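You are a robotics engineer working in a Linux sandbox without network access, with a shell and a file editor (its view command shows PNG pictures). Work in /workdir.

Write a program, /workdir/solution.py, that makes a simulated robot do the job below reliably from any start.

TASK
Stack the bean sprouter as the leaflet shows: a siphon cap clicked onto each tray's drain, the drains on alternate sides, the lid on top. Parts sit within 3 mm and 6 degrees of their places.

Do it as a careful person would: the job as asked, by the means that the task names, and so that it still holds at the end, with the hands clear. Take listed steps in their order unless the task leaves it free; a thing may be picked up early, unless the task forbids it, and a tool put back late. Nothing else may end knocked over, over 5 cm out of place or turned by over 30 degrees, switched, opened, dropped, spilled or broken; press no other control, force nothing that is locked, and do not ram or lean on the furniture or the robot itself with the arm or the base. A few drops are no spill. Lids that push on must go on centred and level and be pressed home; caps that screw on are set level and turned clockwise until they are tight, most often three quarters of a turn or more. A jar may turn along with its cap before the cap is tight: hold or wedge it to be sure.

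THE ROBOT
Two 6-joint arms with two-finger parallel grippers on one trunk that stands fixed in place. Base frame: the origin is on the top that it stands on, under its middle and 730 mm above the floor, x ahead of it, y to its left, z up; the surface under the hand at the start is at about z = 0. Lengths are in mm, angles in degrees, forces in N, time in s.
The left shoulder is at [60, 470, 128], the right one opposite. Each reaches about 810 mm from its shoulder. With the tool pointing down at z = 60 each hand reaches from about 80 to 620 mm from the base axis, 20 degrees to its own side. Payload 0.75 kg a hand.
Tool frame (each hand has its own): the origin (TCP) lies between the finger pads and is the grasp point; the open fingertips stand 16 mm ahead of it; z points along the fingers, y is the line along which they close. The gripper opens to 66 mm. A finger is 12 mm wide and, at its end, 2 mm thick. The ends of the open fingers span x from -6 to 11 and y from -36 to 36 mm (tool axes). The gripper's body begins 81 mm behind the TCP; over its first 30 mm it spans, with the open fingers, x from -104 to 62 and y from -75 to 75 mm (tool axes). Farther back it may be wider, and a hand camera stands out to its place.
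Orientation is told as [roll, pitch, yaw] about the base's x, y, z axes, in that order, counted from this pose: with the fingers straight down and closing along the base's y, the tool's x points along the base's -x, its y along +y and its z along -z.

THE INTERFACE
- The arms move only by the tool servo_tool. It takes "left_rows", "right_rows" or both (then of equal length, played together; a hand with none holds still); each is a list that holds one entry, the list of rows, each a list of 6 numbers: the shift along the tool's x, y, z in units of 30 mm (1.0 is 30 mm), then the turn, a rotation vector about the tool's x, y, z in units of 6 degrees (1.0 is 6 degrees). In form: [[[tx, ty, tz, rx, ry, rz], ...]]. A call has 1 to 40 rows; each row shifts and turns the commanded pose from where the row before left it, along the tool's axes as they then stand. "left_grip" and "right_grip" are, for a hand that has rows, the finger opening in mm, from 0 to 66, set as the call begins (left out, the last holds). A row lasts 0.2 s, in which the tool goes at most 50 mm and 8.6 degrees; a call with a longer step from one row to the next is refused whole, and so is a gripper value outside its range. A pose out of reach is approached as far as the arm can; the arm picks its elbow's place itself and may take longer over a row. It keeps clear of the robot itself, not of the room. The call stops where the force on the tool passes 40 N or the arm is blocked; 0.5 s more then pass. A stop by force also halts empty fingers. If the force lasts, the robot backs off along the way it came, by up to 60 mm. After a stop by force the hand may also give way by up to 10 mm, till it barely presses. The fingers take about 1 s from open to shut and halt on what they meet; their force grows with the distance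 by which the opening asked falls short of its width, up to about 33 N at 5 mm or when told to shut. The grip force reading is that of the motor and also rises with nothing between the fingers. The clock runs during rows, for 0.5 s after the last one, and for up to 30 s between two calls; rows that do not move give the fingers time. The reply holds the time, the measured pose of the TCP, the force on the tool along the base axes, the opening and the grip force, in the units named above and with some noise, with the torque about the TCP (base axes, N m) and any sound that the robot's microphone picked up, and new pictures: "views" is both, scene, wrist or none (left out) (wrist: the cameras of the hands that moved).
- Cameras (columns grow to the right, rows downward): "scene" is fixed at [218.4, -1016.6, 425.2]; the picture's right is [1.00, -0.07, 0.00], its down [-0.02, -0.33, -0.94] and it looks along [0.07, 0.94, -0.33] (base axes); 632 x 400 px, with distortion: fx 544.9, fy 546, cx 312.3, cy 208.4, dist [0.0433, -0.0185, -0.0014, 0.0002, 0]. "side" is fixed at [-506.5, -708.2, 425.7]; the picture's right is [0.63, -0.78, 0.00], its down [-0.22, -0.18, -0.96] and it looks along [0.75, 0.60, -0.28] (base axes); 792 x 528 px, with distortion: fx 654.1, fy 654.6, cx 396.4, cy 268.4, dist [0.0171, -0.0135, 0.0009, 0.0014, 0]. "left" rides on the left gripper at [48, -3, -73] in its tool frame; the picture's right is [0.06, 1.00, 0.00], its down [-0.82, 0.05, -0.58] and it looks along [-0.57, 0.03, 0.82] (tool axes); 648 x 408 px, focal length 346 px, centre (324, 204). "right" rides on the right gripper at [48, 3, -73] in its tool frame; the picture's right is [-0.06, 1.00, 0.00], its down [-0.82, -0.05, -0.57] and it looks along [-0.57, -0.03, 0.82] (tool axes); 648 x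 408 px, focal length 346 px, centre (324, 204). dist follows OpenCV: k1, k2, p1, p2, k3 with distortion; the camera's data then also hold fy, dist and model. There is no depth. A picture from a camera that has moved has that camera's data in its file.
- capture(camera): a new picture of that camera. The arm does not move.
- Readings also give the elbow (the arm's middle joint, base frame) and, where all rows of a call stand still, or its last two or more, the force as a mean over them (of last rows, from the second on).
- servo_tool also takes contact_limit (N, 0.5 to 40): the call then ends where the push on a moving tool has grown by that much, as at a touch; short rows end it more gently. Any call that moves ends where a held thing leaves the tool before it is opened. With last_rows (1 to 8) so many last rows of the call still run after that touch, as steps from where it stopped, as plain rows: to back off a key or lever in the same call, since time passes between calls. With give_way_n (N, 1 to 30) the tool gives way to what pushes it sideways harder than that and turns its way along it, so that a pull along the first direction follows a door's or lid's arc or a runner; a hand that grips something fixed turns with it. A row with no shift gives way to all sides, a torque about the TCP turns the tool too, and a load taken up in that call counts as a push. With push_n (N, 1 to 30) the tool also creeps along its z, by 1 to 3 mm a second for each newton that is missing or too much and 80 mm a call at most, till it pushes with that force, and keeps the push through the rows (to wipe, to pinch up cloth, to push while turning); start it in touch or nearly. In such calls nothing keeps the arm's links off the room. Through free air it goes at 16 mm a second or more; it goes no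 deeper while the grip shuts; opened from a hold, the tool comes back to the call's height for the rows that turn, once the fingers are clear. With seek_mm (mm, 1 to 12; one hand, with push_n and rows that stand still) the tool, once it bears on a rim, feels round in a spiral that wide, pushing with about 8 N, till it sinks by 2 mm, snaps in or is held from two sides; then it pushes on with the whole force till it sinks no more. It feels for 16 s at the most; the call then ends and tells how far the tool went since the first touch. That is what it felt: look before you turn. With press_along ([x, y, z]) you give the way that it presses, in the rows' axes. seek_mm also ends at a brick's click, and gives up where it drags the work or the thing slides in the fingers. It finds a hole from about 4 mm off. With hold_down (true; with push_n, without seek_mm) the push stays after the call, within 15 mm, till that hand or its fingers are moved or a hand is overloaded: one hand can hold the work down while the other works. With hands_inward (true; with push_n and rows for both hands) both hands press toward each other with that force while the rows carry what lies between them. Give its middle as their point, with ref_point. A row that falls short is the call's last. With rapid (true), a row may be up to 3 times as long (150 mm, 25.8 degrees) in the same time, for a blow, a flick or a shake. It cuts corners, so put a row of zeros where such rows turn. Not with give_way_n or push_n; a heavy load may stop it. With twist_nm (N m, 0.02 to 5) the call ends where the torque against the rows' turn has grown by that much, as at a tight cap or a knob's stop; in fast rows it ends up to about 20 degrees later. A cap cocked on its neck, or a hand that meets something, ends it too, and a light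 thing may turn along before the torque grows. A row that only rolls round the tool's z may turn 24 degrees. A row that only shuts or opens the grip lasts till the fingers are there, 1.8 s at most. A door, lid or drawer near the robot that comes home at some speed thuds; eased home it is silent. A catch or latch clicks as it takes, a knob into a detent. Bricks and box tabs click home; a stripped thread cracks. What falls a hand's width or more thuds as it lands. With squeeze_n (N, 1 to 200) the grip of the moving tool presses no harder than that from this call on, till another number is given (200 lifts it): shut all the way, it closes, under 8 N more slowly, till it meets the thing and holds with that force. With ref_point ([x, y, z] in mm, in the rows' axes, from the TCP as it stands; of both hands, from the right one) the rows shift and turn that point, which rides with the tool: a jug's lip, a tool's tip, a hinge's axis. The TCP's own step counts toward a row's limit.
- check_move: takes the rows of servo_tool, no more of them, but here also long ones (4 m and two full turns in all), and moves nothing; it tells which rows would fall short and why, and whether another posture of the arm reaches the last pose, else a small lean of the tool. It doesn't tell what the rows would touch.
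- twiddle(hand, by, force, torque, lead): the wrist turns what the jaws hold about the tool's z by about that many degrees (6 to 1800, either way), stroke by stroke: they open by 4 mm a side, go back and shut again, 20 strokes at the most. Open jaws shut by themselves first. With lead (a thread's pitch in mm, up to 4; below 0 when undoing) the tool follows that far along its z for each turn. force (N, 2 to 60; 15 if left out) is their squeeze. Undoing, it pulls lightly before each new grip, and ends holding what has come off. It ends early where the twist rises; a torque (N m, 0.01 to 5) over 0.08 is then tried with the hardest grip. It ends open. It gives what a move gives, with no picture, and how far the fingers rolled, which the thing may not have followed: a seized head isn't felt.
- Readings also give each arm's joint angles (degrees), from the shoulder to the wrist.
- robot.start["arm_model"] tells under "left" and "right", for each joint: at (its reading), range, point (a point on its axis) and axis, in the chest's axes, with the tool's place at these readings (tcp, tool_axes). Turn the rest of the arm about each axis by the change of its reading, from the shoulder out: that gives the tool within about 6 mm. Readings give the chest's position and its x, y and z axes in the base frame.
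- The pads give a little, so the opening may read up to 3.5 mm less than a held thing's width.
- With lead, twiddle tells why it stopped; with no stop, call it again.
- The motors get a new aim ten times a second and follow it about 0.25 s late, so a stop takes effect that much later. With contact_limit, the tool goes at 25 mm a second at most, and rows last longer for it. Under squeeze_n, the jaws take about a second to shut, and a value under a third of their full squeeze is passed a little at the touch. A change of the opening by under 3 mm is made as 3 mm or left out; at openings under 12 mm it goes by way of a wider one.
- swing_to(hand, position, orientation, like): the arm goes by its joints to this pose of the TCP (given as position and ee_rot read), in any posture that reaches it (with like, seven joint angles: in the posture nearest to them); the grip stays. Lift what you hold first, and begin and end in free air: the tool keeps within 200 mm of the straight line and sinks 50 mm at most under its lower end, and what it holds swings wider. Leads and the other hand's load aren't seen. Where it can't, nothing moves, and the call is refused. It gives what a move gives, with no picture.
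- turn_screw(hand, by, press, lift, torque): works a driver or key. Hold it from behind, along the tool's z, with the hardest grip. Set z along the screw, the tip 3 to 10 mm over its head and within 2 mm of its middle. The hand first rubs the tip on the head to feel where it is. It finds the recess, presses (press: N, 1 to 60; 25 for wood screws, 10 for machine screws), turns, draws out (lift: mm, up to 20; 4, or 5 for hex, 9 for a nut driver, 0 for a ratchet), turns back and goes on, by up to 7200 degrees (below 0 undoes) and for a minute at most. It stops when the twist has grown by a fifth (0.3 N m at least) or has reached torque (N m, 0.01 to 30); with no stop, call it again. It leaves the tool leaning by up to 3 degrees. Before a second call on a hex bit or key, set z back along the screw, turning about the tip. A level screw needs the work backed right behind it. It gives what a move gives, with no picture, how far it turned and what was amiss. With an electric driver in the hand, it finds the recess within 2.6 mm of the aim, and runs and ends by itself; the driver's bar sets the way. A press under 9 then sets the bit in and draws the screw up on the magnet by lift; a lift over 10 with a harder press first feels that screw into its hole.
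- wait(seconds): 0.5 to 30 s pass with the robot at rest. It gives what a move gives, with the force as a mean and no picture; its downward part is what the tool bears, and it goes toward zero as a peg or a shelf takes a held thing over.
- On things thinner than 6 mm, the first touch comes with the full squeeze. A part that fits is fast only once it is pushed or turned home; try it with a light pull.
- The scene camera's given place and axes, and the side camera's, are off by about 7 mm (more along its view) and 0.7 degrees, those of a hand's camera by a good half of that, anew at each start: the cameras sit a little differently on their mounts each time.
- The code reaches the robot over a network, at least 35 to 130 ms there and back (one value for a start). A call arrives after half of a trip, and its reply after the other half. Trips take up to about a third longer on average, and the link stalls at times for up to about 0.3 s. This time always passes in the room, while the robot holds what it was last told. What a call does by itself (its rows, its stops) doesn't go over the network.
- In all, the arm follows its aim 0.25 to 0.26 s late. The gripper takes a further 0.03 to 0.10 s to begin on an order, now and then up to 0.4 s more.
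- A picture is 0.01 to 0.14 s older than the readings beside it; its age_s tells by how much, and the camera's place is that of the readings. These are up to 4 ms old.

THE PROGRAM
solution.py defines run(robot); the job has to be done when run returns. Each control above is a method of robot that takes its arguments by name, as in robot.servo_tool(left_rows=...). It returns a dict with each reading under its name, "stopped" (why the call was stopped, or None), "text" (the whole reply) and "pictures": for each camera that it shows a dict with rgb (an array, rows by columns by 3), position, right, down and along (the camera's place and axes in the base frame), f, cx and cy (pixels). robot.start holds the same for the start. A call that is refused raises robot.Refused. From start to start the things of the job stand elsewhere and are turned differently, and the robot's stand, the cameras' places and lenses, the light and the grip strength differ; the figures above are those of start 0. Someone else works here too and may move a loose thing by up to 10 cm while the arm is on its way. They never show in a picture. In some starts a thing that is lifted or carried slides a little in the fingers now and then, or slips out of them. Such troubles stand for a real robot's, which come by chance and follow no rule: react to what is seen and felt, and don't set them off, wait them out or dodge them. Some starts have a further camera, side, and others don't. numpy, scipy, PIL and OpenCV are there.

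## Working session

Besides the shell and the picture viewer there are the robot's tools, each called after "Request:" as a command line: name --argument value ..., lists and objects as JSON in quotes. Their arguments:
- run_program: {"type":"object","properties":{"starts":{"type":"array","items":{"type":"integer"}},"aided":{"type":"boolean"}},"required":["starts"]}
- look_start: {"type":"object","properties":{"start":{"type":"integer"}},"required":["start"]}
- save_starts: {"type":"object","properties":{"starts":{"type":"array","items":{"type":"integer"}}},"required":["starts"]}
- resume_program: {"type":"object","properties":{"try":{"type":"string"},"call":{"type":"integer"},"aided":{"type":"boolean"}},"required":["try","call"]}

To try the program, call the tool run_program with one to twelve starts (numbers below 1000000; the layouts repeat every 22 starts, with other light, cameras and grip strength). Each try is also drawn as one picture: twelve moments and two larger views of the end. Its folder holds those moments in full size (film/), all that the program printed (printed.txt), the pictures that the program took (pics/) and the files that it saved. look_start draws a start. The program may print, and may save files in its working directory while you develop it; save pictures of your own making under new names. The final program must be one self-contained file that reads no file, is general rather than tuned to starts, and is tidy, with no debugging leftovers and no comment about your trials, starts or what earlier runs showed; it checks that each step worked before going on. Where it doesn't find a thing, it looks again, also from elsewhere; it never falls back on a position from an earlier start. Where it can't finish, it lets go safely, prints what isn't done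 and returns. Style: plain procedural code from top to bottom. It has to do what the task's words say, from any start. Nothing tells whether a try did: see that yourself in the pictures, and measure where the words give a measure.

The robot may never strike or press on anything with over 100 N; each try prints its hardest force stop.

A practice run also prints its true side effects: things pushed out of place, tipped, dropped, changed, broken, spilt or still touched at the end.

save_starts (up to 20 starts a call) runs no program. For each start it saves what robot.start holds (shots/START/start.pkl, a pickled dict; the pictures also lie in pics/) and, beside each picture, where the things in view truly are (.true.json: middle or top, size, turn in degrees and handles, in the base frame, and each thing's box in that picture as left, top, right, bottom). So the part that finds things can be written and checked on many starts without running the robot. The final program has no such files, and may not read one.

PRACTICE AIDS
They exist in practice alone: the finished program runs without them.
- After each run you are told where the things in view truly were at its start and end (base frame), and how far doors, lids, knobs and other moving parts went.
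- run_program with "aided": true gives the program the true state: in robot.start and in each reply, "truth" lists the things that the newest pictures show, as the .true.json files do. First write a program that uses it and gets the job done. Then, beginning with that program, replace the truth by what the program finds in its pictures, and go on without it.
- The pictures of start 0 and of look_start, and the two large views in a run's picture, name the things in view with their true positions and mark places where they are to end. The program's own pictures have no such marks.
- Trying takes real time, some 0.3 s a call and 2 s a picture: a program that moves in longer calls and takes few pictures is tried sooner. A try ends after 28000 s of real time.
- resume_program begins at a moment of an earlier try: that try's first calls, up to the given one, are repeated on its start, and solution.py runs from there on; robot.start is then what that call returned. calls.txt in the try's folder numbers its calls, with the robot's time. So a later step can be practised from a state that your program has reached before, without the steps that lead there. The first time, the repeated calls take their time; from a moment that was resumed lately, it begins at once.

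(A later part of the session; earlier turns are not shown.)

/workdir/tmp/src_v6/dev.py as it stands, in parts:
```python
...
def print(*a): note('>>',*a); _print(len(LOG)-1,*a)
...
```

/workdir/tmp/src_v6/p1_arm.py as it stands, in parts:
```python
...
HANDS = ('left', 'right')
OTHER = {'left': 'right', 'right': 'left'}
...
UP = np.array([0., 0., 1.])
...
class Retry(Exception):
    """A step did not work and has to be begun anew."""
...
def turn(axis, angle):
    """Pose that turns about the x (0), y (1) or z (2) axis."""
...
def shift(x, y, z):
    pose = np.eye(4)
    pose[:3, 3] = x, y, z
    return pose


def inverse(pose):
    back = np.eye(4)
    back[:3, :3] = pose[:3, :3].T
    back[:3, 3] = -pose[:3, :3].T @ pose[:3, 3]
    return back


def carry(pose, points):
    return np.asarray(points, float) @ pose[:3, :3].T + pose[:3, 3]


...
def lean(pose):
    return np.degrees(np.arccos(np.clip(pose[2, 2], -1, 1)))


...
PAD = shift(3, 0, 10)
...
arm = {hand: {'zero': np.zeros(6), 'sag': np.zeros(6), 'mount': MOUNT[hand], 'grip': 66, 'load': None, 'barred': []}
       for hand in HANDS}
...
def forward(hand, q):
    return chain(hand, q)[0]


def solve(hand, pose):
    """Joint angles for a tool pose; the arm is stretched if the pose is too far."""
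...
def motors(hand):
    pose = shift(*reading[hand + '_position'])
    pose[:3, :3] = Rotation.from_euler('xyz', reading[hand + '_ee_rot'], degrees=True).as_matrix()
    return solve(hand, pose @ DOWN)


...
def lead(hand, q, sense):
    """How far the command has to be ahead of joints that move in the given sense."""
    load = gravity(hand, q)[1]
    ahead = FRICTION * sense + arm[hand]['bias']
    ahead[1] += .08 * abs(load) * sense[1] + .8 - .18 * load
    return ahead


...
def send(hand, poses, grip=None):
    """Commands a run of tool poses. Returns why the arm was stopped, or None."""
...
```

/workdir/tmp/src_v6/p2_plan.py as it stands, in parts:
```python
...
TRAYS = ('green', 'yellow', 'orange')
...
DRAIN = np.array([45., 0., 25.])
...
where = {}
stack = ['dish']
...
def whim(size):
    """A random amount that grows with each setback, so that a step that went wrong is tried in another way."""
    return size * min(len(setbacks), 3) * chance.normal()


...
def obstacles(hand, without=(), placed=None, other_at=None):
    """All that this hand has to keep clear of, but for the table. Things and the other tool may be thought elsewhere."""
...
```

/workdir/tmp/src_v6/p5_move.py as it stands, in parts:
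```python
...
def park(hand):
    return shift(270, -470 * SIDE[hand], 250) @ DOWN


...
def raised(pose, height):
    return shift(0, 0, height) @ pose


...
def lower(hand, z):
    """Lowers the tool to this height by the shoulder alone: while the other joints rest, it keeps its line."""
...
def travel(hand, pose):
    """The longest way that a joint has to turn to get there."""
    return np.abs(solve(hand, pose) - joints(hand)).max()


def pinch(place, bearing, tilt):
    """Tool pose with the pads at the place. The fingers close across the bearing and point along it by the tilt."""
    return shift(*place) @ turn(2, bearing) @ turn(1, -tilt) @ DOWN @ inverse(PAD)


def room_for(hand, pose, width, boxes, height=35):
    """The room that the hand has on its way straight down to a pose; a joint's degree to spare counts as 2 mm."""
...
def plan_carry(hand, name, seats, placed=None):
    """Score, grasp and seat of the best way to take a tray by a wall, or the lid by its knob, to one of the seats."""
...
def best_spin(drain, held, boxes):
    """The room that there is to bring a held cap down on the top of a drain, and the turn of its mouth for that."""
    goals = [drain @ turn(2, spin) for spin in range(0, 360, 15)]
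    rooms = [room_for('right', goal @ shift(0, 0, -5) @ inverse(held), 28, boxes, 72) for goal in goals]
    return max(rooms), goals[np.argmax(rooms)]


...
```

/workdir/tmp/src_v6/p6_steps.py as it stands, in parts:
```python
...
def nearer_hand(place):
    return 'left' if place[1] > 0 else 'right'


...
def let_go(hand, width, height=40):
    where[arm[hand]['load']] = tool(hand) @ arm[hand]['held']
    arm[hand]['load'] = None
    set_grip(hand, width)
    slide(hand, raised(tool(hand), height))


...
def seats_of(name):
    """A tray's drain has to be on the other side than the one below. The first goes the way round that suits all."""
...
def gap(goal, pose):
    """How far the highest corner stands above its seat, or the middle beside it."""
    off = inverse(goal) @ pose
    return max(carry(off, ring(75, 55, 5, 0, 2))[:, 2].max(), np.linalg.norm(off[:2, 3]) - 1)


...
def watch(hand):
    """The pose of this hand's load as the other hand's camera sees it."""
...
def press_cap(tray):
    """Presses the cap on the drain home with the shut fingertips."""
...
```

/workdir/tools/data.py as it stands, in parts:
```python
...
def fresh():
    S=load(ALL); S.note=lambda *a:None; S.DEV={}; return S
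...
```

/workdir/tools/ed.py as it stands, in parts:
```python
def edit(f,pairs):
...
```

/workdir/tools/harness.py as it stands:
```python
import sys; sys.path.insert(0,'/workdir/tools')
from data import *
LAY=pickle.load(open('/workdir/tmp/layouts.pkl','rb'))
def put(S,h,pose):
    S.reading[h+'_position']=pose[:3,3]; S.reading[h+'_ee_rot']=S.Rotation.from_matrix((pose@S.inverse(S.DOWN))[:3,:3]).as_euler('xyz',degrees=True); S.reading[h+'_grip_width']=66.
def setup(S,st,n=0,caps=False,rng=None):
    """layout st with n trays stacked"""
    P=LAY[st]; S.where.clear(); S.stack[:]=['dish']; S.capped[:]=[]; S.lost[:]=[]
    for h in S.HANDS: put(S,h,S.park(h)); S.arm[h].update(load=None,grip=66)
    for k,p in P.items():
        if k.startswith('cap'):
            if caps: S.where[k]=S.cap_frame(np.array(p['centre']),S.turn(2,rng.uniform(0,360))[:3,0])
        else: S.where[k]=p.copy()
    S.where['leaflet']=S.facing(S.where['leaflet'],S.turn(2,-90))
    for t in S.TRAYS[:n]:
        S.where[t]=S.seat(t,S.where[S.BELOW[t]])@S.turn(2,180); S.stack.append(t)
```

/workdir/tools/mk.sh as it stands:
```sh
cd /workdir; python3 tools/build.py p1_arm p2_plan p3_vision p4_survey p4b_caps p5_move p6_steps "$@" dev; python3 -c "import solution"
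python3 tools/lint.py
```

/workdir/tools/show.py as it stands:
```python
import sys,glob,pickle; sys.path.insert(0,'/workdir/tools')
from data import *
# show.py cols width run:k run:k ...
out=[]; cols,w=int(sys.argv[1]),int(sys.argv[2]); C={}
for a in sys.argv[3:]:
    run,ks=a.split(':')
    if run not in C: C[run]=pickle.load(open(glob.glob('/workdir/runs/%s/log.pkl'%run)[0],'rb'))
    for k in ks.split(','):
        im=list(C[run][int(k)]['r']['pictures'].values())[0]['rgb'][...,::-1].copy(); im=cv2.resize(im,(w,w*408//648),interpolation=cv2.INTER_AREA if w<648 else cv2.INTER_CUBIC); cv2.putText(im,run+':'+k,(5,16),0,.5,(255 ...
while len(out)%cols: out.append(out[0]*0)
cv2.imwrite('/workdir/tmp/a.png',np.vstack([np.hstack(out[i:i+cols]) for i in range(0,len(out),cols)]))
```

```bash
cd /workdir && cat > tmp/e.py <<'E'
import sys; sys.path.insert(0,'/workdir/tools')
from ed import edit
edit('p5_move',[('''def bear_down(hand, force):''','''def ease_off(hand):
    """Takes the shoulder's push off whatever the tool rests on."""
    state, q = arm[hand], motors(hand)
    command = solve(hand, state['command'])
    state['sense'][1] = 0
    command[1] = min(command[1], q[1] + lead(hand, q, state['sense'])[1])
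    send(hand, [forward(hand, command)] * 2)


def bear_down(hand, force):'''),
('''def plan_fitting(name, tray, boxes):''','''def ways_to_press(drain):
    """Score, hand and tool pose of each way to set the fingertips' lowest edge on the middle of a drain's cap."""
    ways = []
    for hand in HANDS:
        boxes = obstacles(hand, other_at=park(OTHER[hand]))
        for tilt in (0, 12, -12):
            for bearing in range(0, 360, 15):
                pose = pinch(drain + 12 * UP, bearing, tilt) @ shift(-5 * np.sign(tilt), 0, -6)
                room = min(room_for(hand, pose, 0, boxes, 55), 15)
                ways += [(room - 2 * abs(tilt) - travel(hand, pose) / 15 + whim(2), hand, pose)] * bool(room > 2)
    return ways


def plan_fitting(name, tray, boxes):''')])
edit('p6_steps',[('''    lower(hand, pose[2, 3] - 1)
    let_go(''','''    lower(hand, pose[2, 3] - 1)
    ease_off(hand)
    let_go('''),
('''        stretch = np.linalg.norm(carry(layers[2], DRAIN)[:2] - [60, -470])
        return sum(scores) + 2 * min(scores) - max(0, stretch - 480) / 3
''','''        drain = carry(layers[2], DRAIN)
        press = max((score for score, _, _ in ways_to_press(drain)), default=-60)
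        stretch = np.linalg.norm(drain[:2] - [60, -470])
        return sum(scores) + 2 * min(scores) + 3 * press - max(0, stretch - 480) / 3
'''),
(('def plan_press(tray):','def press_cap(tray):'),''),
('''    hand, pose = plan_press(tray)
''','''    expected = carry(where[tray], DRAIN)
    ways = ways_to_press(expected)
    if not ways:
        raise Retry('no hand has room to press the cap')
    _, hand, pose = max(ways, key=lambda way: way[0])
'''),
('''shift(*drain + 18 * UP - (pose @ PAD)[:3, 3]) @ pose''','''shift(*drain - expected) @ pose'''),
('''((3, 2.2), (5, 3.5), (6, 4.3))''','''((3, 2.2), (5, SEATED), (6, SEATED))'''),
('''watch(hand)) > 4.3''','''watch(hand)) > SEATED'''),
('''gap(goal, pose) > 4.3''','''gap(goal, pose) > SEATED'''),
('''# ---------------------------------------------------------------- trays and lid
''','''# ---------------------------------------------------------------- trays and lid

SEATED = 4.3

'''),
])
E
python3 tmp/e.py && sh tools/mk.sh && grep -n "def press_cap" -A12 src/p6_steps.py && cat > tmp/q.py <<'E'
import sys,time; sys.path.insert(0,'/workdir/tools')
from harness import *
S=fresh(); rng=np.random.default_rng(0)
for st in range(22):
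    setup(S,st); t=time.time()
    first=S.seats_of('green')[0]; t=time.time()-t
    layers=[S.raised(first,40*k)@S.turn(2,180*k) for k in range(3)]
    sc=[S.plan_carry(S.nearer_hand(S.where[tr][:3,3]),tr,[layers[k]],dict(zip(S.TRAYS[:k],layers)))[0] for k,tr in enumerate(S.TRAYS)]
    out=[]
    for k,tr in enumerate(S.TRAYS):
        S.where[tr]=layers[k]; S.stack.append(tr)
        w=S.ways_to_press(S.carry(layers[k],S.DRAIN)); b=max(w,key=lambda w:w[0])
        S.where['cap0']=S.shift(250,-380,11.5)
        p=S.plan_fitting('cap0',tr,S.obstacles('right',['cap0','lid','rack'])); 
        room=p and S.best_spin(layers[k]@S.shift(*S.DRAIN),S.inverse(p[1])@p[2],S.obstacles('right',['cap0']))[0]
        out.append('%s %3.0f l%2.0f fit %s'%(b[1][0],b[0],S.lean(b[2]@S.DOWN),p and '%2.0f/%2.0f'%(room,S.lean(p[1]@S.DOWN))))
    print(st,'%.1fs'%t,np.round(sc),'s%3.0f'%np.linalg.norm(S.carry(layers[2],S.DRAIN)[:2]-[60,-470]),' | '.join(out))
E
export OMP_NUM_THREADS=1; python3 tmp/q.py
```

```text
582:def press_cap(tray):
583-    """Presses the cap on the drain home with the shut fingertips."""
584-    expected = carry(where[tray], DRAIN)
585-    ways = ways_to_press(expected)
586-    if not ways:
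587-        raise Retry('no hand has room to press the cap')
588-    _, hand, pose = max(ways, key=lambda way: way[0])
589-    clear_hand(OTHER[hand])
590-    go(hand, raised(pose, 45))
591-    DEV['tag'] = 'press ' + tray
592-    view = look(hand)
593-    drain = see_drain(view, tray)
594-    top = drain + np.vstack([ring(r, r, r, 8) for r in (2, 4, 6)])
0 5.6s [22. 24. 19.] s469 r  10 l 0 fit 11/ 0 | l  11 l 0 fit 11/10 | r  10 l 0 fit 12/ 0
1 6.1s [22. 24. 24.] s499 l  10 l 0 fit 12/ 0 | r  11 l 0 fit 12/ 0 | l  10 l 0 fit 12/ 0
2 5.9s [22. 25. 20.] s419 r  10 l 0 fit 12/ 0 | r  11 l 0 fit 12/ 0 | r  10 l 0 fit 12/ 0
3 5.9s [24. 24. 17.] s500 r  11 l 0 fit 12/ 0 | l  11 l 0 fit 11/10 | r  11 l 0 fit 12/ 0
4 6.1s [18. 22. 20.] s532 l  11 l 0 fit 12/ 0 | l  10 l 0 fit 11/ 0 | l  10 l 0 fit 10/20
5 6.1s [24. 24. 24.] s437 r  11 l 0 fit 12/ 0 | l  10 l 0 fit 12/ 0 | r  11 l 0 fit 12/ 0
6 6.7s [22. 21. 18.] s489 r  10 l 0 fit 12/ 0 | l  10 l 0 fit 12/ 0 | r  10 l 0 fit 12/ 0
7 6.3s [15. 23. 23.] s481 r  11 l 0 fit 12/ 0 | l  11 l 0 fit 11/10 | r  11 l 0 fit 12/ 0
8 5.7s [21. 24. 23.] s472 r  11 l 0 fit 12/ 0 | l  11 l 0 fit 11/10 | r  11 l 0 fit 12/ 0
9 5.9s [23. 23. 13.] s470 r  10 l 0 fit 12/ 0 | r  11 l 0 fit 12/ 0 | r  10 l 0 fit 11/ 0
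10 6.6s [25. 24. 23.] s461 r  10 l 0 fit 12/ 0 | l  10 l 0 fit 11/10 | r  10 l 0 fit 11/ 0
11 6.4s [25. 24. 20.] s481 r  10 l 0 fit 11/ 0 | l  10 l 0 fit 11/10 | r  10 l 0 fit 12/ 0
12 5.9s [24. 23. 24.] s417 r  10 l 0 fit 12/ 0 | l  10 l 0 fit 12/ 0 | r  10 l 0 fit 12/ 0
13 5.2s [21. 24. 14.] s501 r  10 l 0 fit 12/ 0 | r   7 l 0 fit 11/ 0 | r  10 l 0 fit 12/ 0
14 6.4s [23. 24. 23.] s445 r  10 l 0 fit 12/ 0 | l  10 l 0 fit 11/ 0 | r  10 l 0 fit 12/ 0
15 5.5s [24. 24. 20.] s478 r  11 l 0 fit 12/ 0 | l  11 l 0 fit 11/10 | r  11 l 0 fit 12/ 0
16 5.7s [24. 20. 25.] s526 l  11 l 0 fit 12/ 0 | l  10 l 0 fit 12/ 0 | l  11 l 0 fit 11/10
17 5.9s [24. 21. 21.] s478 r  11 l 0 fit 11/ 0 | l  11 l 0 fit 11/10 | r  11 l 0 fit 12/ 0
18 5.4s [24. 23. 24.] s523 l  10 l 0 fit 12/ 0 | l  11 l 0 fit 11/10 | l  10 l 0 fit 11/10
19 5.2s [22. 22. 12.] s521 l  10 l 0 fit 12/ 0 | l   8 l 0 fit 11/10 | l  10 l 0 fit 11/10
20 5.9s [21. 24. 25.] s490 r  10 l 0 fit 12/ 0 | r  10 l 0 fit 11/ 0 | r  10 l 0 fit 12/ 0
21 6.0s [23. 24. 24.] s465 r  10 l 0 fit 12/ 0 | l  10 l 0 fit 11/10 | r  10 l 0 fit 12/ 0
```

Request:
run_program --starts '[79,85,72,73,74,76,77,80,70,82,84,86]' --aided true

```text
start 79: the program ran to its end; ended at 982 s after 454 calls; force stops 0; side effects: none; picture: runs/033_start79/film.png
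truly, at the start (base frame, mm): sprouter drip dish middle [283.0, -2.0, 23.0], turned -1.0 degrees; green sprouting tray middle [160.0, 188.0, 23.0], turned -102.0 degrees; yellow sprouting tray middle [317.0, 458.0, 23.0], turned 89.0 degrees; orange sprouting tray middle [274.0, -152.0, 23.0], turned -1.0 degrees; vented sprouter lid middle [427.0, -297.0, 15.0], turned -88.0 degrees; siphon cap middle [168.0, -134.0, 9.0], turned 99.0 degrees; siphon cap middle [167.0, -357.0, 9.0], turned -158.0 degrees; siphon cap middle [387.0, -6.0, 9.0], turned -172.0 degrees; leaflet middle [525.0, 107.0, 133.0], turned -87.0 degrees; peg rack middle [278.0, -278.0, 9.0], turned -90.0 degrees
truly, at the end (base frame, mm): sprouter drip dish middle [282.0, -2.0, 23.0], turned -1.0 degrees; green sprouting tray middle [283.0, -2.0, 62.0], turned 179.0 degrees; yellow sprouting tray middle [282.0, -1.0, 102.0], turned -1.0 degrees; orange sprouting tray middle [283.0, 0.0, 142.0], turned 179.0 degrees; vented sprouter lid middle [283.0, 1.0, 174.0], turned -1.0 degrees; siphon cap middle [327.0, -1.0, 100.0], turned 78.0 degrees; siphon cap middle [238.0, 1.0, 140.0], turned -104.0 degrees; siphon cap middle [238.0, -1.0, 60.0], turned -15.0 degrees; peg rack middle [278.0, -278.0, 9.0], turned -90.0 degrees; red plug middle [245.0, -670.0, 8.0], turned -90.0 degrees; red plug middle [245.0, -750.0, 8.0], turned -90.0 degrees; red lead middle [124.0, -710.0, 3.0]
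454 The sprouter is stacked.

start 85: the program ran to its end; ended at 1060 s after 497 calls; force stops 0; side effects: none; picture: runs/033_start85/film.png
truly, at the start (base frame, mm): sprouter drip dish middle [287.0, 12.0, 23.0], turned 172.0 degrees; green sprouting tray middle [160.0, 155.0, 23.0], turned -3.0 degrees; yellow sprouting tray middle [274.0, 377.0, 23.0], turned -136.0 degrees; orange sprouting tray middle [228.0, -142.0, 23.0], turned -5.0 degrees; vented sprouter lid middle [311.0, -378.0, 15.0], turned 174.0 degrees; siphon cap middle [364.0, -83.0, 9.0], turned 14.0 degrees; siphon cap middle [417.0, -254.0, 9.0], turned 30.0 degrees; siphon cap middle [252.0, -209.0, 9.0], turned -101.0 degrees; leaflet middle [519.0, 57.0, 133.0], turned -88.0 degrees; peg rack middle [252.0, -268.0, 9.0], turned -83.0 degrees
truly, at the end (base frame, mm): sprouter drip dish middle [287.0, 12.0, 23.0], turned 172.0 degrees; green sprouting tray middle [288.0, 13.0, 62.0], turned 172.0 degrees; yellow sprouting tray middle [287.0, 12.0, 102.0], turned -8.0 degrees; orange sprouting tray middle [287.0, 12.0, 142.0], turned 172.0 degrees; vented sprouter lid middle [288.0, 13.0, 174.0], turned -8.0 degrees; siphon cap middle [332.0, 5.0, 100.0], turned -58.0 degrees; siphon cap middle [243.0, 19.0, 60.0], turned 168.0 degrees; peg rack middle [252.0, -268.0, 9.0], turned -83.0 degrees; red plug middle [245.0, -670.0, 8.0], turned -90.0 degrees; red plug middle [245.0, -750.0, 8.0], turned -90.0 degrees; red lead middle [124.0, -710.0, 3.0]
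115 Trying again: lid has moved.
497 The sprouter is stacked.

start 72: the program ran to its end; ended at 991 s after 486 calls; force stops 0; side effects: none; picture: runs/033_start72/film.png
truly, at the start (base frame, mm): sprouter drip dish middle [200.0, -8.0, 23.0], turned -12.0 degrees; green sprouting tray middle [288.0, 158.0, 23.0], turned 170.0 degrees; yellow sprouting tray middle [236.0, 321.0, 23.0], turned 4.0 degrees; orange sprouting tray middle [224.0, -182.0, 23.0], turned 0.0 degrees; vented sprouter lid middle [277.0, -458.0, 15.0], turned -32.0 degrees; siphon cap middle [331.0, -43.0, 9.0], turned -82.0 degrees; siphon cap middle [137.0, -306.0, 9.0], turned -30.0 degrees; siphon cap middle [382.0, -243.0, 9.0], turned 15.0 degrees; peg rack middle [278.0, -278.0, 9.0], turned -90.0 degrees; leaflet middle [536.0, -6.0, 133.0], turned -84.0 degrees
truly, at the end (base frame, mm): sprouter drip dish middle [198.0, -8.0, 23.0], turned -12.0 degrees; green sprouting tray middle [198.0, -7.0, 62.0], turned -12.0 degrees; yellow sprouting tray middle [199.0, -6.0, 102.0], turned 168.0 degrees; orange sprouting tray middle [200.0, -6.0, 142.0], turned -12.0 degrees; vented sprouter lid middle [199.0, -6.0, 174.0], turned -12.0 degrees; siphon cap middle [155.0, 3.0, 100.0], turned -108.0 degrees; siphon cap middle [244.0, -15.0, 140.0], turned 4.0 degrees; siphon cap middle [242.0, -16.0, 60.0], turned -86.0 degrees; peg rack middle [278.0, -278.0, 9.0], turned -90.0 degrees; red plug middle [245.0, -670.0, 8.0], turned -90.0 degrees; red plug middle [245.0, -750.0, 8.0], turned -90.0 degrees; red lead middle [124.0, -710.0, 3.0]
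169 Trying again: the cap does not go over the drain.
486 The sprouter is stacked.

start 73: the program ran to its end; ended at 1053 s after 465 calls; force stops 0; side effects: none; picture: runs/033_start73/film.png
truly, at the start (base frame, mm): sprouter drip dish middle [293.0, -3.0, 23.0], turned -92.0 degrees; green sprouting tray middle [225.0, 171.0, 23.0], turned 0.0 degrees; yellow sprouting tray middle [240.0, 325.0, 23.0], turned -180.0 degrees; orange sprouting tray middle [281.0, -165.0, 23.0], turned 1.0 degrees; vented sprouter lid middle [429.0, -440.0, 15.0], turned -173.0 degrees; siphon cap middle [141.0, -92.0, 9.0], turned 49.0 degrees; siphon cap middle [164.0, -7.0, 9.0], turned -59.0 degrees; siphon cap middle [366.0, -309.0, 9.0], turned 171.0 degrees; leaflet middle [506.0, 38.0, 133.0], turned -81.0 degrees; peg rack middle [278.0, -278.0, 9.0], turned -90.0 degrees
truly, at the end (base frame, mm): sprouter drip dish middle [296.0, -3.0, 23.0], turned -93.0 degrees; green sprouting tray middle [296.0, -3.0, 62.0], turned -93.0 degrees; yellow sprouting tray middle [297.0, -3.0, 102.0], turned 87.0 degrees; orange sprouting tray middle [298.0, -4.0, 142.0], turned -93.0 degrees; vented sprouter lid middle [298.0, -3.0, 174.0], turned -93.0 degrees; siphon cap middle [300.0, 42.0, 100.0], turned -68.0 degrees; siphon cap middle [294.0, -48.0, 60.0], turned 122.0 degrees; siphon cap middle [296.0, -49.0, 140.0], turned -166.0 degrees; red plug middle [245.0, -670.0, 8.0], turned -90.0 degrees; peg rack middle [278.0, -278.0, 9.0], turned -90.0 degrees; red plug middle [245.0, -750.0, 8.0], turned -90.0 degrees
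465 The sprouter is stacked.

start 74: the program ran to its end; ended at 1011 s after 436 calls; force stops 0; side effects: none; picture: runs/033_start74/film.png
truly, at the start (base frame, mm): sprouter drip dish middle [294.0, -15.0, 23.0], turned -91.0 degrees; green sprouting tray middle [110.0, 161.0, 23.0], turned -128.0 degrees; yellow sprouting tray middle [293.0, 415.0, 23.0], turned 166.0 degrees; orange sprouting tray middle [270.0, -168.0, 23.0], turned 1.0 degrees; vented sprouter lid middle [274.0, -459.0, 15.0], turned -127.0 degrees; siphon cap middle [172.0, -44.0, 9.0], turned -96.0 degrees; siphon cap middle [413.0, -317.0, 9.0], turned -7.0 degrees; siphon cap middle [142.0, -243.0, 9.0], turned 9.0 degrees; leaflet middle [543.0, 54.0, 133.0], turned -104.0 degrees; peg rack middle [219.0, -282.0, 9.0], turned -106.0 degrees
truly, at the end (base frame, mm): sprouter drip dish middle [294.0, -16.0, 23.0], turned -91.0 degrees; green sprouting tray middle [294.0, -16.0, 62.0], turned -91.0 degrees; yellow sprouting tray middle [293.0, -15.0, 102.0], turned 89.0 degrees; orange sprouting tray middle [294.0, -16.0, 142.0], turned -91.0 degrees; vented sprouter lid middle [294.0, -16.0, 174.0], turned -91.0 degrees; siphon cap middle [294.0, 30.0, 100.0], turned 132.0 degrees; siphon cap middle [293.0, -61.0, 60.0], turned 88.0 degrees; siphon cap middle [294.0, -61.0, 140.0], turned -154.0 degrees; peg rack middle [220.0, -282.0, 9.0], turned -106.0 degrees; red plug middle [245.0, -670.0, 8.0], turned -90.0 degrees; red lead middle [124.0, -710.0, 3.0]
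53 Trying again: green is not where it was.
436 The sprouter is stacked.

start 76: the program ran to its end; ended at 876 s after 414 calls; force stops 0; side effects: none; picture: runs/033_start76/film.png
truly, at the start (base frame, mm): sprouter drip dish middle [206.0, 13.0, 23.0], turned -119.0 degrees; green sprouting tray middle [212.0, 215.0, 23.0], turned -66.0 degrees; yellow sprouting tray middle [380.0, 437.0, 23.0], turned 82.0 degrees; orange sprouting tray middle [244.0, -170.0, 23.0], turned 90.0 degrees; vented sprouter lid middle [393.0, -419.0, 15.0], turned -101.0 degrees; siphon cap middle [345.0, -234.0, 9.0], turned 27.0 degrees; siphon cap middle [353.0, -125.0, 9.0], turned 134.0 degrees; siphon cap middle [165.0, -346.0, 9.0], turned 99.0 degrees; peg rack middle [278.0, -278.0, 9.0], turned -90.0 degrees; leaflet middle [502.0, -27.0, 133.0], turned -92.0 degrees
truly, at the end (base frame, mm): sprouter drip dish middle [205.0, 12.0, 23.0], turned -119.0 degrees; green sprouting tray middle [206.0, 13.0, 62.0], turned -119.0 degrees; yellow sprouting tray middle [206.0, 13.0, 102.0], turned 61.0 degrees; orange sprouting tray middle [207.0, 12.0, 142.0], turned -119.0 degrees; vented sprouter lid middle [206.0, 13.0, 174.0], turned -119.0 degrees; siphon cap middle [185.0, -27.0, 140.0], turned 161.0 degrees; siphon cap middle [184.0, -26.0, 60.0], turned 44.0 degrees; siphon cap middle [228.0, 52.0, 100.0], turned -14.0 degrees; peg rack middle [278.0, -278.0, 9.0], turned -90.0 degrees; red plug middle [245.0, -670.0, 8.0], turned -90.0 degrees; red plug middle [245.0, -750.0, 8.0], turned -90.0 degrees; red lead middle [124.0, -710.0, 3.0]
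414 The sprouter is stacked.

start 77: the program ran to its end; ended at 1015 s after 487 calls; force stops 0; side effects: none; picture: runs/033_start77/film.png
truly, at the start (base frame, mm): sprouter drip dish middle [194.0, 38.0, 23.0], turned 70.0 degrees; green sprouting tray middle [280.0, 318.0, 23.0], turned -108.0 degrees; yellow sprouting tray middle [464.0, 321.0, 23.0], turned 115.0 degrees; orange sprouting tray middle [314.0, -144.0, 23.0], turned 1.0 degrees; vented sprouter lid middle [362.0, -424.0, 15.0], turned -61.0 degrees; siphon cap middle [162.0, -163.0, 9.0], turned -114.0 degrees; siphon cap middle [334.0, -44.0, 9.0], turned -72.0 degrees; siphon cap middle [275.0, -269.0, 9.0], turned 37.0 degrees; leaflet middle [541.0, -55.0, 133.0], turned -100.0 degrees; peg rack middle [177.0, -288.0, 9.0], turned -56.0 degrees
truly, at the end (base frame, mm): sprouter drip dish middle [195.0, 37.0, 23.0], turned 70.0 degrees; green sprouting tray middle [195.0, 36.0, 62.0], turned -110.0 degrees; yellow sprouting tray middle [197.0, 37.0, 102.0], turned 70.0 degrees; orange sprouting tray middle [197.0, 36.0, 142.0], turned -110.0 degrees; vented sprouter lid middle [198.0, 35.0, 174.0], turned 70.0 degrees; siphon cap middle [212.0, 79.0, 100.0], turned 53.0 degrees; siphon cap middle [180.0, -6.0, 60.0], turned -3.0 degrees; siphon cap middle [182.0, -6.0, 140.0], turned -142.0 degrees; red plug middle [245.0, -670.0, 8.0], turned -90.0 degrees; peg rack middle [177.0, -288.0, 9.0], turned -56.0 degrees; red plug middle [245.0, -750.0, 8.0], turned -90.0 degrees; red lead middle [124.0, -710.0, 3.0]
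393 Trying again: lid is not where it was.
417 Trying again: the right arm was stopped: stopped in row 6 (right hand): the held thing left the tool; the commanded pose is now the measured one.
487 The sprouter is stacked.

start 80: the program ran to its end; ended at 795 s after 385 calls; force stops 0; side effects: none; picture: runs/033_start80/film.png
truly, at the start (base frame, mm): sprouter drip dish middle [135.0, 14.0, 23.0], turned -99.0 degrees; green sprouting tray middle [275.0, 195.0, 23.0], turned 13.0 degrees; yellow sprouting tray middle [327.0, 379.0, 23.0], turned -161.0 degrees; orange sprouting tray middle [302.0, -149.0, 23.0], turned -5.0 degrees; vented sprouter lid middle [390.0, -444.0, 15.0], turned -115.0 degrees; siphon cap middle [387.0, -317.0, 9.0], turned 146.0 degrees; siphon cap middle [137.0, -264.0, 9.0], turned -5.0 degrees; siphon cap middle [416.0, -264.0, 9.0], turned -49.0 degrees; leaflet middle [500.0, -21.0, 133.0], turned -90.0 degrees; peg rack middle [278.0, -278.0, 9.0], turned -90.0 degrees
truly, at the end (base frame, mm): sprouter drip dish middle [137.0, 13.0, 23.0], turned -100.0 degrees; green sprouting tray middle [137.0, 14.0, 62.0], turned -100.0 degrees; yellow sprouting tray middle [137.0, 13.0, 102.0], turned 80.0 degrees; orange sprouting tray middle [138.0, 13.0, 142.0], turned -100.0 degrees; vented sprouter lid middle [138.0, 14.0, 174.0], turned -100.0 degrees; siphon cap middle [145.0, 57.0, 100.0], turned 48.0 degrees; siphon cap middle [129.0, -30.0, 60.0], turned -98.0 degrees; siphon cap middle [130.0, -32.0, 140.0], turned 114.0 degrees; red plug middle [245.0, -670.0, 8.0], turned -90.0 degrees; peg rack middle [278.0, -278.0, 9.0], turned -90.0 degrees; red plug middle [245.0, -750.0, 8.0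], turned -90.0 degrees; red lead middle [124.0, -710.0, 3.0]
385 The sprouter is stacked.

start 70: the program ran to its end; ended at 1452 s after 611 calls; force stops 0; side effects: none; picture: runs/033_start70/film.png
truly, at the start (base frame, mm): sprouter drip dish middle [250.0, 29.0, 23.0], turned -26.0 degrees; green sprouting tray middle [194.0, 204.0, 23.0], turned 7.0 degrees; yellow sprouting tray middle [267.0, 413.0, 23.0], turned 31.0 degrees; orange sprouting tray middle [231.0, -148.0, 23.0], turned 88.0 degrees; vented sprouter lid middle [382.0, -409.0, 15.0], turned 125.0 degrees; siphon cap middle [332.0, -126.0, 9.0], turned 145.0 degrees; siphon cap middle [148.0, -150.0, 9.0], turned -126.0 degrees; siphon cap middle [135.0, -87.0, 9.0], turned 15.0 degrees; leaflet middle [533.0, 106.0, 133.0], turned -79.0 degrees; peg rack middle [278.0, -278.0, 9.0], turned -90.0 degrees
truly, at the end (base frame, mm): sprouter drip dish middle [251.0, 29.0, 23.0], turned -26.0 degrees; green sprouting tray middle [251.0, 30.0, 62.0], turned -26.0 degrees; yellow sprouting tray middle [267.0, 413.0, 23.0], turned 31.0 degrees; orange sprouting tray middle [231.0, -148.0, 23.0], turned 88.0 degrees; vented sprouter lid middle [382.0, -409.0, 15.0], turned 125.0 degrees; siphon cap middle [337.0, -137.0, 12.0], turned 50.0 degrees; siphon cap middle [148.0, -150.0, 9.0], turned -126.0 degrees; siphon cap middle [291.0, 10.0, 60.0], turned -1.0 degrees; peg rack middle [278.0, -278.0, 9.0], turned -90.0 degrees; red plug middle [245.0, -670.0, 8.0], turned -90.0 degrees; red plug middle [245.0, -750.0, 8.0], turned -90.0 degrees; red lead middle [124.0, -710.0, 3.0]
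51 Trying again: green is not where it was.
168 Trying again: cap0 is not where it was.
296 Trying again: the cap does not go over the drain.
308 Trying again: cap0 is not where it was.
333 Trying again: green is not where it was.
351 Trying again: cap0 is not where it was.
441 Trying again: the cap has turned in the fingers.
532 Trying again: there is no way to take the cap.
609 Trying again: there is no way to take the cap.
611 Giving up: it went wrong 8 times. Not done: click a cap into the green tray; stack the yellow tray; click a cap into the yellow tray; stack the orange tray; click a cap into the orange tray; put the lid on; clear the hands.

start 82: the program ran to its end; ended at 891 s after 437 calls; force stops 0; side effects: none; picture: runs/033_start82/film.png
truly, at the start (base frame, mm): sprouter drip dish middle [213.0, 13.0, 23.0], turned -175.0 degrees; green sprouting tray middle [240.0, 199.0, 23.0], turned 35.0 degrees; yellow sprouting tray middle [259.0, 445.0, 23.0], turned 162.0 degrees; orange sprouting tray middle [291.0, -153.0, 23.0], turned 17.0 degrees; vented sprouter lid middle [267.0, -408.0, 15.0], turned 107.0 degrees; siphon cap middle [174.0, -279.0, 9.0], turned 32.0 degrees; siphon cap middle [338.0, 50.0, 9.0], turned -114.0 degrees; siphon cap middle [387.0, -239.0, 9.0], turned 90.0 degrees; peg rack middle [307.0, -269.0, 9.0], turned -89.0 degrees; leaflet middle [546.0, 42.0, 133.0], turned -74.0 degrees
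truly, at the end (base frame, mm): sprouter drip dish middle [213.0, 13.0, 23.0], turned -174.0 degrees; green sprouting tray middle [212.0, 14.0, 62.0], turned 6.0 degrees; yellow sprouting tray middle [213.0, 15.0, 102.0], turned -174.0 degrees; orange sprouting tray middle [214.0, 15.0, 142.0], turned 6.0 degrees; vented sprouter lid middle [213.0, 15.0, 174.0], turned -174.0 degrees; siphon cap middle [257.0, 19.0, 60.0], turned 106.0 degrees; siphon cap middle [168.0, 11.0, 100.0], turned -163.0 degrees; siphon cap middle [259.0, 20.0, 140.0], turned 153.0 degrees; red plug middle [245.0, -670.0, 8.0], turned -90.0 degrees; peg rack middle [305.0, -269.0, 9.0], turned -89.0 degrees; red plug middle [245.0, -750.0, 8.0], turned -90.0 degrees; red lead middle [124.0, -710.0, 3.0]
437 The sprouter is stacked.

start 84: the program ran to its end; ended at 2586 s after 882 calls; force stops 0; side effects: none; picture: runs/033_start84/film.png
truly, at the start (base frame, mm): sprouter drip dish middle [271.0, 28.0, 23.0], turned 3.0 degrees; green sprouting tray middle [162.0, 197.0, 23.0], turned 155.0 degrees; yellow sprouting tray middle [277.0, 404.0, 23.0], turned -169.0 degrees; orange sprouting tray middle [305.0, -146.0, 23.0], turned -175.0 degrees; vented sprouter lid middle [335.0, -436.0, 15.0], turned -95.0 degrees; siphon cap middle [89.0, -258.0, 9.0], turned -10.0 degrees; siphon cap middle [211.0, -327.0, 9.0], turned -63.0 degrees; siphon cap middle [149.0, -77.0, 9.0], turned -13.0 degrees; leaflet middle [553.0, 12.0, 133.0], turned -92.0 degrees; peg rack middle [208.0, -281.0, 9.0], turned -81.0 degrees
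truly, at the end (base frame, mm): sprouter drip dish middle [270.0, 27.0, 23.0], turned 3.0 degrees; green sprouting tray middle [270.0, 27.0, 62.0], turned -177.0 degrees; yellow sprouting tray middle [270.0, 26.0, 102.0], turned 3.0 degrees; orange sprouting tray middle [269.0, 25.0, 142.0], turned -177.0 degrees; vented sprouter lid middle [335.0, -436.0, 15.0], turned -95.0 degrees; siphon cap middle [315.0, 28.0, 100.0], turned 35.0 degrees; siphon cap middle [205.0, -351.0, 12.0], turned 20.0 degrees; siphon cap middle [225.0, 24.0, 60.0], turned 80.0 degrees; red plug middle [245.0, -670.0, 8.0], turned -90.0 degrees; peg rack middle [208.0, -281.0, 9.0], turned -81.0 degrees; red plug middle [245.0, -750.0, 8.0], turned -90.0 degrees; red lead middle [124.0, -710.0, 3.0]
51 Trying again: green is not where it was.
421 Trying again: the cap does not go over the drain.
488 Trying again: the cap does not go over the drain.
553 Trying again: the cap does not go over the drain.
617 Trying again: the cap does not go over the drain.
681 Trying again: the cap does not go over the drain.
746 Trying again: the cap does not go over the drain.
811 Trying again: the cap does not go over the drain.
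871 Trying again: the right arm was stopped: a pose was out of reach.
882 Giving up: it went wrong 8 times. Not done: click a cap into the orange tray; put the lid on; clear the hands.

start 86: the program ran to its end; ended at 852 s after 426 calls; force stops 0; side effects: none; picture: runs/033_start86/film.png
truly, at the start (base frame, mm): sprouter drip dish middle [180.0, -5.0, 23.0], turned 176.0 degrees; green sprouting tray middle [197.0, 257.0, 23.0], turned -173.0 degrees; yellow sprouting tray middle [384.0, 436.0, 23.0], turned -68.0 degrees; orange sprouting tray middle [278.0, -145.0, 23.0], turned -6.0 degrees; vented sprouter lid middle [260.0, -451.0, 15.0], turned -97.0 degrees; siphon cap middle [424.0, -228.0, 9.0], turned 131.0 degrees; siphon cap middle [398.0, -309.0, 9.0], turned 179.0 degrees; siphon cap middle [316.0, -316.0, 9.0], turned -27.0 degrees; leaflet middle [529.0, 91.0, 133.0], turned -74.0 degrees; peg rack middle [278.0, -278.0, 9.0], turned -90.0 degrees
truly, at the end (base frame, mm): sprouter drip dish middle [180.0, -6.0, 23.0], turned 176.0 degrees; green sprouting tray middle [181.0, -6.0, 62.0], turned -4.0 degrees; yellow sprouting tray middle [182.0, -5.0, 102.0], turned 176.0 degrees; orange sprouting tray middle [182.0, -5.0, 142.0], turned -5.0 degrees; vented sprouter lid middle [182.0, -4.0, 174.0], turned -5.0 degrees; siphon cap middle [226.0, -10.0, 60.0], turned -83.0 degrees; siphon cap middle [137.0, -2.0, 100.0], turned -30.0 degrees; siphon cap middle [227.0, -8.0, 140.0], turned -142.0 degrees; red plug middle [245.0, -670.0, 8.0], turned -90.0 degrees; peg rack middle [278.0, -278.0, 9.0], turned -90.0 degrees; red lead middle [124.0, -710.0, 3.0]
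426 The sprouter is stacked.
```

```bash
cd /workdir && cut -c1-170 runs/033_start70/notes.txt | sed -n 14,150p
```

```text
81 part [-1. 0.7 9.3 0.8 0. -0. ] 0.84 'gap 10.1'
86 part [ 0.6 -1.2 13.4 -1.2 -0.6 0. ] 0.89 'gap 15.3'
88 part [ 0.1 -1.2 3.9 -0.5 -0. -0. ] 0.89 'gap 4.4'
91 part [ 1.8 0.6 1.6 -0.2 -0.7 -0.3] 0.86 'gap 2.7'
94 part [ 1.9 1.2 0.1 -0. -0.5 -0.2] 0.98 'gap 1.2'
94 == click a cap into the green tray
100 inspect cap0 [136.5 -86.2 8.1] [-1.5 -0.3 -1.9 0.9 -1.8 -0. ] vote 1.71 0.97
104 above cap [1.4 0.7 0.5] axis 2 'vote 0.01' 0.95
110 grip cap0 17.1 [ 0.9 -0.5 -0.5]
114 in hand 0 [-0.3 0.4 0.1 0.2 -1.2 0. ] 0.81 0.33
122 above cap [ 3.9 0.4 -0.2] axis 2 'vote 1.96' 0.9
129 grip cap0 16.9 [2.2 0.3 0.5]
133 in hand 0 [-0. -0.5 -0.2 0.2 -1.1 -0. ] 0.47 0.21
133 in hand 25 [ 3.7 -0.4 1.1 0.6 -22.1 0.2] 0.47 0.24
133 in hand -25 [-1.5 -0.5 -1.1 0.1 25.2 -0.1] 0.41 0.16
142 above cap [0.8 1.9 0.5] axis 0 'vote 1.11' 0.93
150 grip cap0 16.9 [-0.3 0.3 -0.8]
152 in hand 0 [ 0.2 0.4 -1. 0.3 -0.4 -0.1] 0.62 0.32
152 spin 13 0
154 edge 3.7
154 tray [-6.6 -1.3 0.9 0. -0.1 0.1] 0.7 0.41
154 hole [5.9 0. 0. ]
161 aim [-0.4 0.9 6.2] T[0.6 1.7 7.5] t0
164 low [ -2.4 -1.2 -11.2] T[ -0.4 -0.3 -10.5] t4
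168 tray [-6.8 -0.6 1. 0.1 -0.1 -0.4] 0.68 0.42
168 hole None
168 on drain right 0.58658856 T[ 0.9 0.4 -14.5] t0
168 >> Trying again: cap0 is not where it was.
179 inspect cap1 [ 334. -127.6 7.5] [-2.8 0.3 -1. 0.6 -1.6 -0. ] vote 1.90 1.0
182 above cap [-0.6 0.1 0.5] axis 3 'vote 0.25' 0.93
188 grip cap1 17.1 [0.7 2. 2. ]
192 in hand 0 [ 1.9 2.1 0.6 0.3 -2. 0.1] 0.75 0.39
202 above cap [3. 3.1 0.7] axis 0 'vote 1.06' 0.91
210 grip cap1 16.9 [-0.7 -0.2 -0.6]
214 in hand 0 [-0.6 0.3 -0.1 0. -1.1 -0. ] 0.94 0.5
223 above cap [-0. 1. -1.1] axis 1 'vote 1.02' 0.73
230 grip cap1 16.9 [-0.1 1.9 -0. ]
232 in hand 0 [0.6 1.8 0. 0.5 2.6 0. ] 0.86 0.42
232 spin 4 3
234 edge 0.5
234 tray [ 4.9 -0.4 1. 0.1 -0.2 -0.1] 0.7 0.12
234 hole None
239 aim [0.4 1.2 6.2] T[ -0.1 0.4 -14.5] t2
241 !! snap
242 low [1.3 0.7 4.2] T[ -0.1 0.4 -15.5] t0
244 edge 0.7
244 tray [ 1.3 -0.2 1. 0. -0.1 0. ] 0.82 0.15
244 hole None
248 aim [0.5 1. 6.6] T[ -0.1 0.4 -15.5] t0
251 low [1. 0.8 1.3] T[ -0.1 0.4 -15.5] t0
253 edge 2.9
253 tray [-1.4 0.1 1.1 0. -0.1 0.1] 0.73 0.12
253 hole None
258 aim [0.1 0.3 6.5] T[ -0.1 0.4 -15.5] t0
261 low [0.7 1.2 1. ] T[ -0.1 0.4 -15.5] t0
263 edge 3.9
263 tray [ 1.3 0.1 0.8 0. -0.1 -0.1] 0.72 0.12
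263 hole None
267 aim [2.6 0.6 6.4] T[ -0.1 0.4 -15.5] t0
270 low [3. 0.9 1.4] T[ -0.1 0.4 -15.5] t0
272 edge 3.4
272 tray [-1.2 -0.1 0.9 0. -0.1 0.2] 0.62 0.1
272 hole None
278 aim [-1.5 0.1 6.3] T[ -0.1 0.4 -15.5] t0
281 low [-1.6 -0.8 1.3] T[ -0.1 0.4 -15.5] t0
283 edge 3.2
283 tray [-0.7 0.2 0.9 0. -0.1 -0.1] 0.67 0.12
283 hole None
290 aim [0.2 2.3 5.7] T[ -0.1 0.4 -15.5] t0
293 low [0.1 1.9 1.4] T[ -0.1 0.4 -15.5] t0
295 edge 4.5
296 >> Trying again: the cap does not go over the drain.
308 >> Trying again: cap0 is not where it was.
318 inspect cap0 [297.2 10.2 60.1] [ -2.8 -2.2 -0.6 0.5 0.7 -68.5] vote 0.93 0.58
321 above cap [-0.2 -0.6 1.5] axis 1 'vote 1.73' 0.53
329 grip cap0 16.9 [ 0.2 0.4 -1.9]
331 in hand 0 [ 0.9 0.3 -0.9 -0.1 -3.7 0. ] 0.42 0.21
331 in hand 25 [-0.8 0.2 -0.2 -0. 15.6 -0.1] 0.28 0.15
331 in hand -25 [ 3.2 0.4 0.4 -0.3 -24.9 0. ] 0.49 0.24
331 spin 13 0
333 edge -0.1
333 tray None
333 >> Trying again: green is not where it was.
349 found green [254.7 31. 38.6] -26.669557591155947 0.5135316121143346 1.2275455512161666
351 >> Trying again: cap0 is not where it was.
384 inspect cap1 [ 339.8 -137.9 10.4] [ -0.3 0.4 1.6 0.3 0.2 -106.4] vote 0.94 0.98
387 above cap [-0.4 0.5 -0.5] axis 1 'vote 1.18' 0.85
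392 grip cap1 16.6 [-0.3 1. 1.4]
394 in hand 0 [ 0.5 1. -0.8 -0.1 0.9 0. ] 0.85 0.4
394 spin 3 1
396 edge 1.5
396 tray [-5.7 -2.1 0.9 -0. -0.2 0. ] 0.85 0.4
396 hole None
401 aim [0.6 0.4 6.2] T[ 0.6 -0.3 -15.5] t0
404 low [0.5 1.8 5.6] T[ -0.4 -0.3 -15.5] t0
406 edge 2.2
406 tray [ 2. 0.3 1.2 0. -0.2 0. ] 0.86 0.38
406 hole None
411 aim [ 0.3 -0. 5.6] T[ -0.4 -0.3 -15.5] t0
414 low [0.7 0.1 5.2] T[ -0.4 0.7 -15.5] t0
416 edge 1.5
416 tray [ 0.2 -0. 1.1 0. -0.2 -0. ] 0.86 0.39
416 hole None
424 aim [0.4 1.1 5.5] T[ -0.4 -0.3 -15.5] t0
427 low [0.5 1.4 5.2] T[ -0.4 0.7 -15.5] t0
429 edge 2.3
429 tray [ 0.1 0.1 1. -0. -0.2 0. ] 0.86 0.39
429 hole None
434 aim [-1. 2.9 5.4] T[ -0.4 -0.3 -15.5] t0
437 low [-1.2 3.2 4.2] T[ -0.4 -0.3 -15.5] t0
439 edge 4.2
441 in hand 0 [-0.3 0. 0.9 0.2 3.3 0.1] 0.76 0.36
441 spin 2 4
441 >> Trying again: the cap has turned in the fingers.
454 inspect cap1 [ 337.7 -139.3 11.5] [ 0.8 1.3 0.3 -1.5 0.2 163.4] vote 0.81 0.98
458 above cap [-0.2 -0.9 0.4] axis 1 'vote 1.38' 0.94
464 grip cap1 17.1 [-0.4 -0.2 -0.3]
468 in hand 0 [ 0.5 -0.1 -0.3 0.4 0.1 0. ] 0.7 0.34
477 above cap [3.8 2.2 0.5] axis 1 'vote 1.67' 0.97
484 grip cap1 16.7 [ 0.7 -1.4 -0.4]
488 in hand 0 [-0.8 1.5 -0.1 0.9 -2.1 -0. ] 0.91 0.44
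497 above cap [-0.4 0.6 0.9] axis 0 'vote 1.12' 0.89
504 grip cap1 17.3 [ 0.7 1.1 -0.3]
508 in hand 0 [ 0.2 1.1 -0.9 0.2 -0.9 0.1] 0.72 0.35
517 above cap [-1.5 -1.9 0.6] axis 3 'vote 1.52' 0.99
522 grip cap1 16.6 [ 0.4 -0.7 0.4]
526 in hand 0 [-0.5 0.8 -0.2 -0.4 -4.5 0. ] 0.86 0.44
532 >> Trying again: there is no way to take the cap.
536 inspect cap1 [ 338.8 -140.8 11.5] [-1.1 2.1 -1.2 -0.4 0.7 51.8] vote 0.33 0.69
539 above cap [-1. -0. 1.4] axis 0 'vote 1.38' 0.95
546 grip cap1 16.9 [-0.3 0.9 0.5]
550 in hand 0 [ 0. 0.8 -1.2 -0.2 -1.1 0. ] 0.72 0.34
559 above cap [ 1.1 -1.3 0.6] axis 1 'vote 1.71' 0.97
563 grip cap1 16.9 [ 1.4 -0.1 0.3]
567 in hand 0 [ 0. 0.2 0.1 0.5 -1.1 0.1] 0.9 0.43
576 above cap [0. 0.6 0.5] axis 0 'vote 1.10' 0.89
581 grip cap1 17.3 [-0.6 -1.4 1. ]
```

```bash
cd /workdir && awk '/click a cap into the orange/{p=1} p' runs/033_start84/notes.txt | cut -c1-150 | head -75
```

```text
325 == click a cap into the orange tray
331 inspect cap2 [ 214.8 -325.4 8.3] [-0.4 -0.5 2.8 -0.5 2.2 -0. ] vote -1.10 0.97
335 above cap [-1.7 -0.3 1.6] axis 1 'vote -0.00' 0.95
341 grip cap2 22.3 [ 0.3 -1.2 0.9]
345 in hand 0 [ 1.5 0.8 0.2 -0. -1.7 0. ] 1.0 0.47
354 above cap [ 0.6 -1.2 -0. ] axis 2 'vote 1.56' 0.99
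359 grip cap2 16.4 [-0.9 0. 1. ]
363 in hand 0 [ 3.2 0.3 -2.7 0.4 -13.6 -0.1] 0.91 0.51
371 above cap [-1.6 3.5 1.6] axis 1 'vote 1.37' 0.99
378 grip cap2 17.1 [-0.2 -0. 0.3]
380 in hand 0 [-0. -0.1 -0.6 0.1 -1.1 0.1] 0.98 0.52
380 spin 11 9
383 edge -22.0
386 in hand 0 [-0.2 -0. -0.2 0. 1.2 0. ] 1.0 0.54
386 spin 11 10
389 edge -21.3
392 in hand 0 [-0.2 -0. -0.1 0.2 0.1 -0. ] 0.98 0.53
392 spin 11 10
395 edge -21.8
398 in hand 0 [ 0.1 -0.1 -0.4 0.1 1.2 0.1] 1.0 0.54
398 spin 11 11
401 edge -21.2
404 in hand 0 [-0.1 -0. -0.2 0.1 0.8 0. ] 0.99 0.54
404 spin 11 12
407 edge -20.7
410 in hand 0 [-0.2 0. -0.1 0. 0.1 0. ] 1.0 0.55
410 spin 11 12
413 edge -20.6
416 in hand 0 [-0.6 0. 0.9 0.1 -0.1 -0. ] 1.0 0.55
416 spin 11 12
419 edge -20.9
421 >> Trying again: the cap does not go over the drain.
433 inspect cap2 [ 217.1 -348.5 13.1] [ 1.9 0.3 -0.9 -3.2 0. 178.6] vote 0.73 0.96
437 above cap [1.3 0.5 0.3] axis 0 'vote 1.31' 1.0
445 grip cap2 16.4 [-0.8 -0.1 0.8]
447 in hand 0 [-1.2 -0.2 -0.1 0.7 -0.2 -0. ] 1.01 0.54
447 spin 10 10
450 edge -22.2
453 in hand 0 [-0. 0. -0.3 0.4 1.5 0. ] 1.0 0.55
453 spin 10 12
456 edge -21.2
459 in hand 0 [-0.2 -0. -0.1 0.3 0.2 0. ] 1.02 0.56
459 spin 10 12
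462 edge -21.1
465 in hand 0 [-0.3 -0. -0. 0.1 -0.1 0.1] 1.0 0.56
465 spin 10 12
468 edge -21.2
471 in hand 0 [-0.2 -0. -0.2 0. 0.5 0.1] 1.0 0.57
471 spin 10 12
474 edge -21.4
477 in hand 0 [-0.2 -0. -0.1 -0. 0.2 0. ] 0.99 0.57
477 spin 10 13
480 edge -21.5
483 in hand 0 [-0.3 -0. -0. 0. -0.1 -0. ] 0.99 0.58
483 spin 10 12
486 edge -21.5
488 >> Trying again: the cap does not go over the drain.
501 inspect cap2 [ 216.2 -349.8 12.5] [ 0.9 0.8 0.3 1.2 0.5 -139.5] vote 1.01 1.0
504 above cap [ 0.6 0.7 -0.3] axis 0 'vote 1.17' 1.0
510 grip cap2 16.4 [-0.7 -0.2 0.2]
512 in hand 0 [-0.7 -0.3 -0.2 0.1 0.4 0. ] 1.0 0.54
512 spin 11 10
515 edge -21.6
518 in hand 0 [-0.3 -0. 0.6 0.4 0.8 -0. ] 1.0 0.54
518 spin 10 11
521 edge -21.6
524 in hand 0 [-0. 0. 0.6 -0.3 1.4 -0. ] 1.01 0.53
524 spin 9 13
527 edge -17.1
530 in hand 0 [-0.9 0.1 1.8 0.4 -4.7 0. ] 1.0 0.51
530 spin 8 8
533 edge -23.3
536 in hand 0 [-0.5 -0. 0.3 0.2 -0.5 -0. ] 1.0 0.51
536 spin 7 7
539 edge -23.7
```

```bash
cd /workdir && python3 tools/show.py 3 560 033_start70:152,154,168,234,333,396 033_start84:380,383,386
```

```text
(no output)
```

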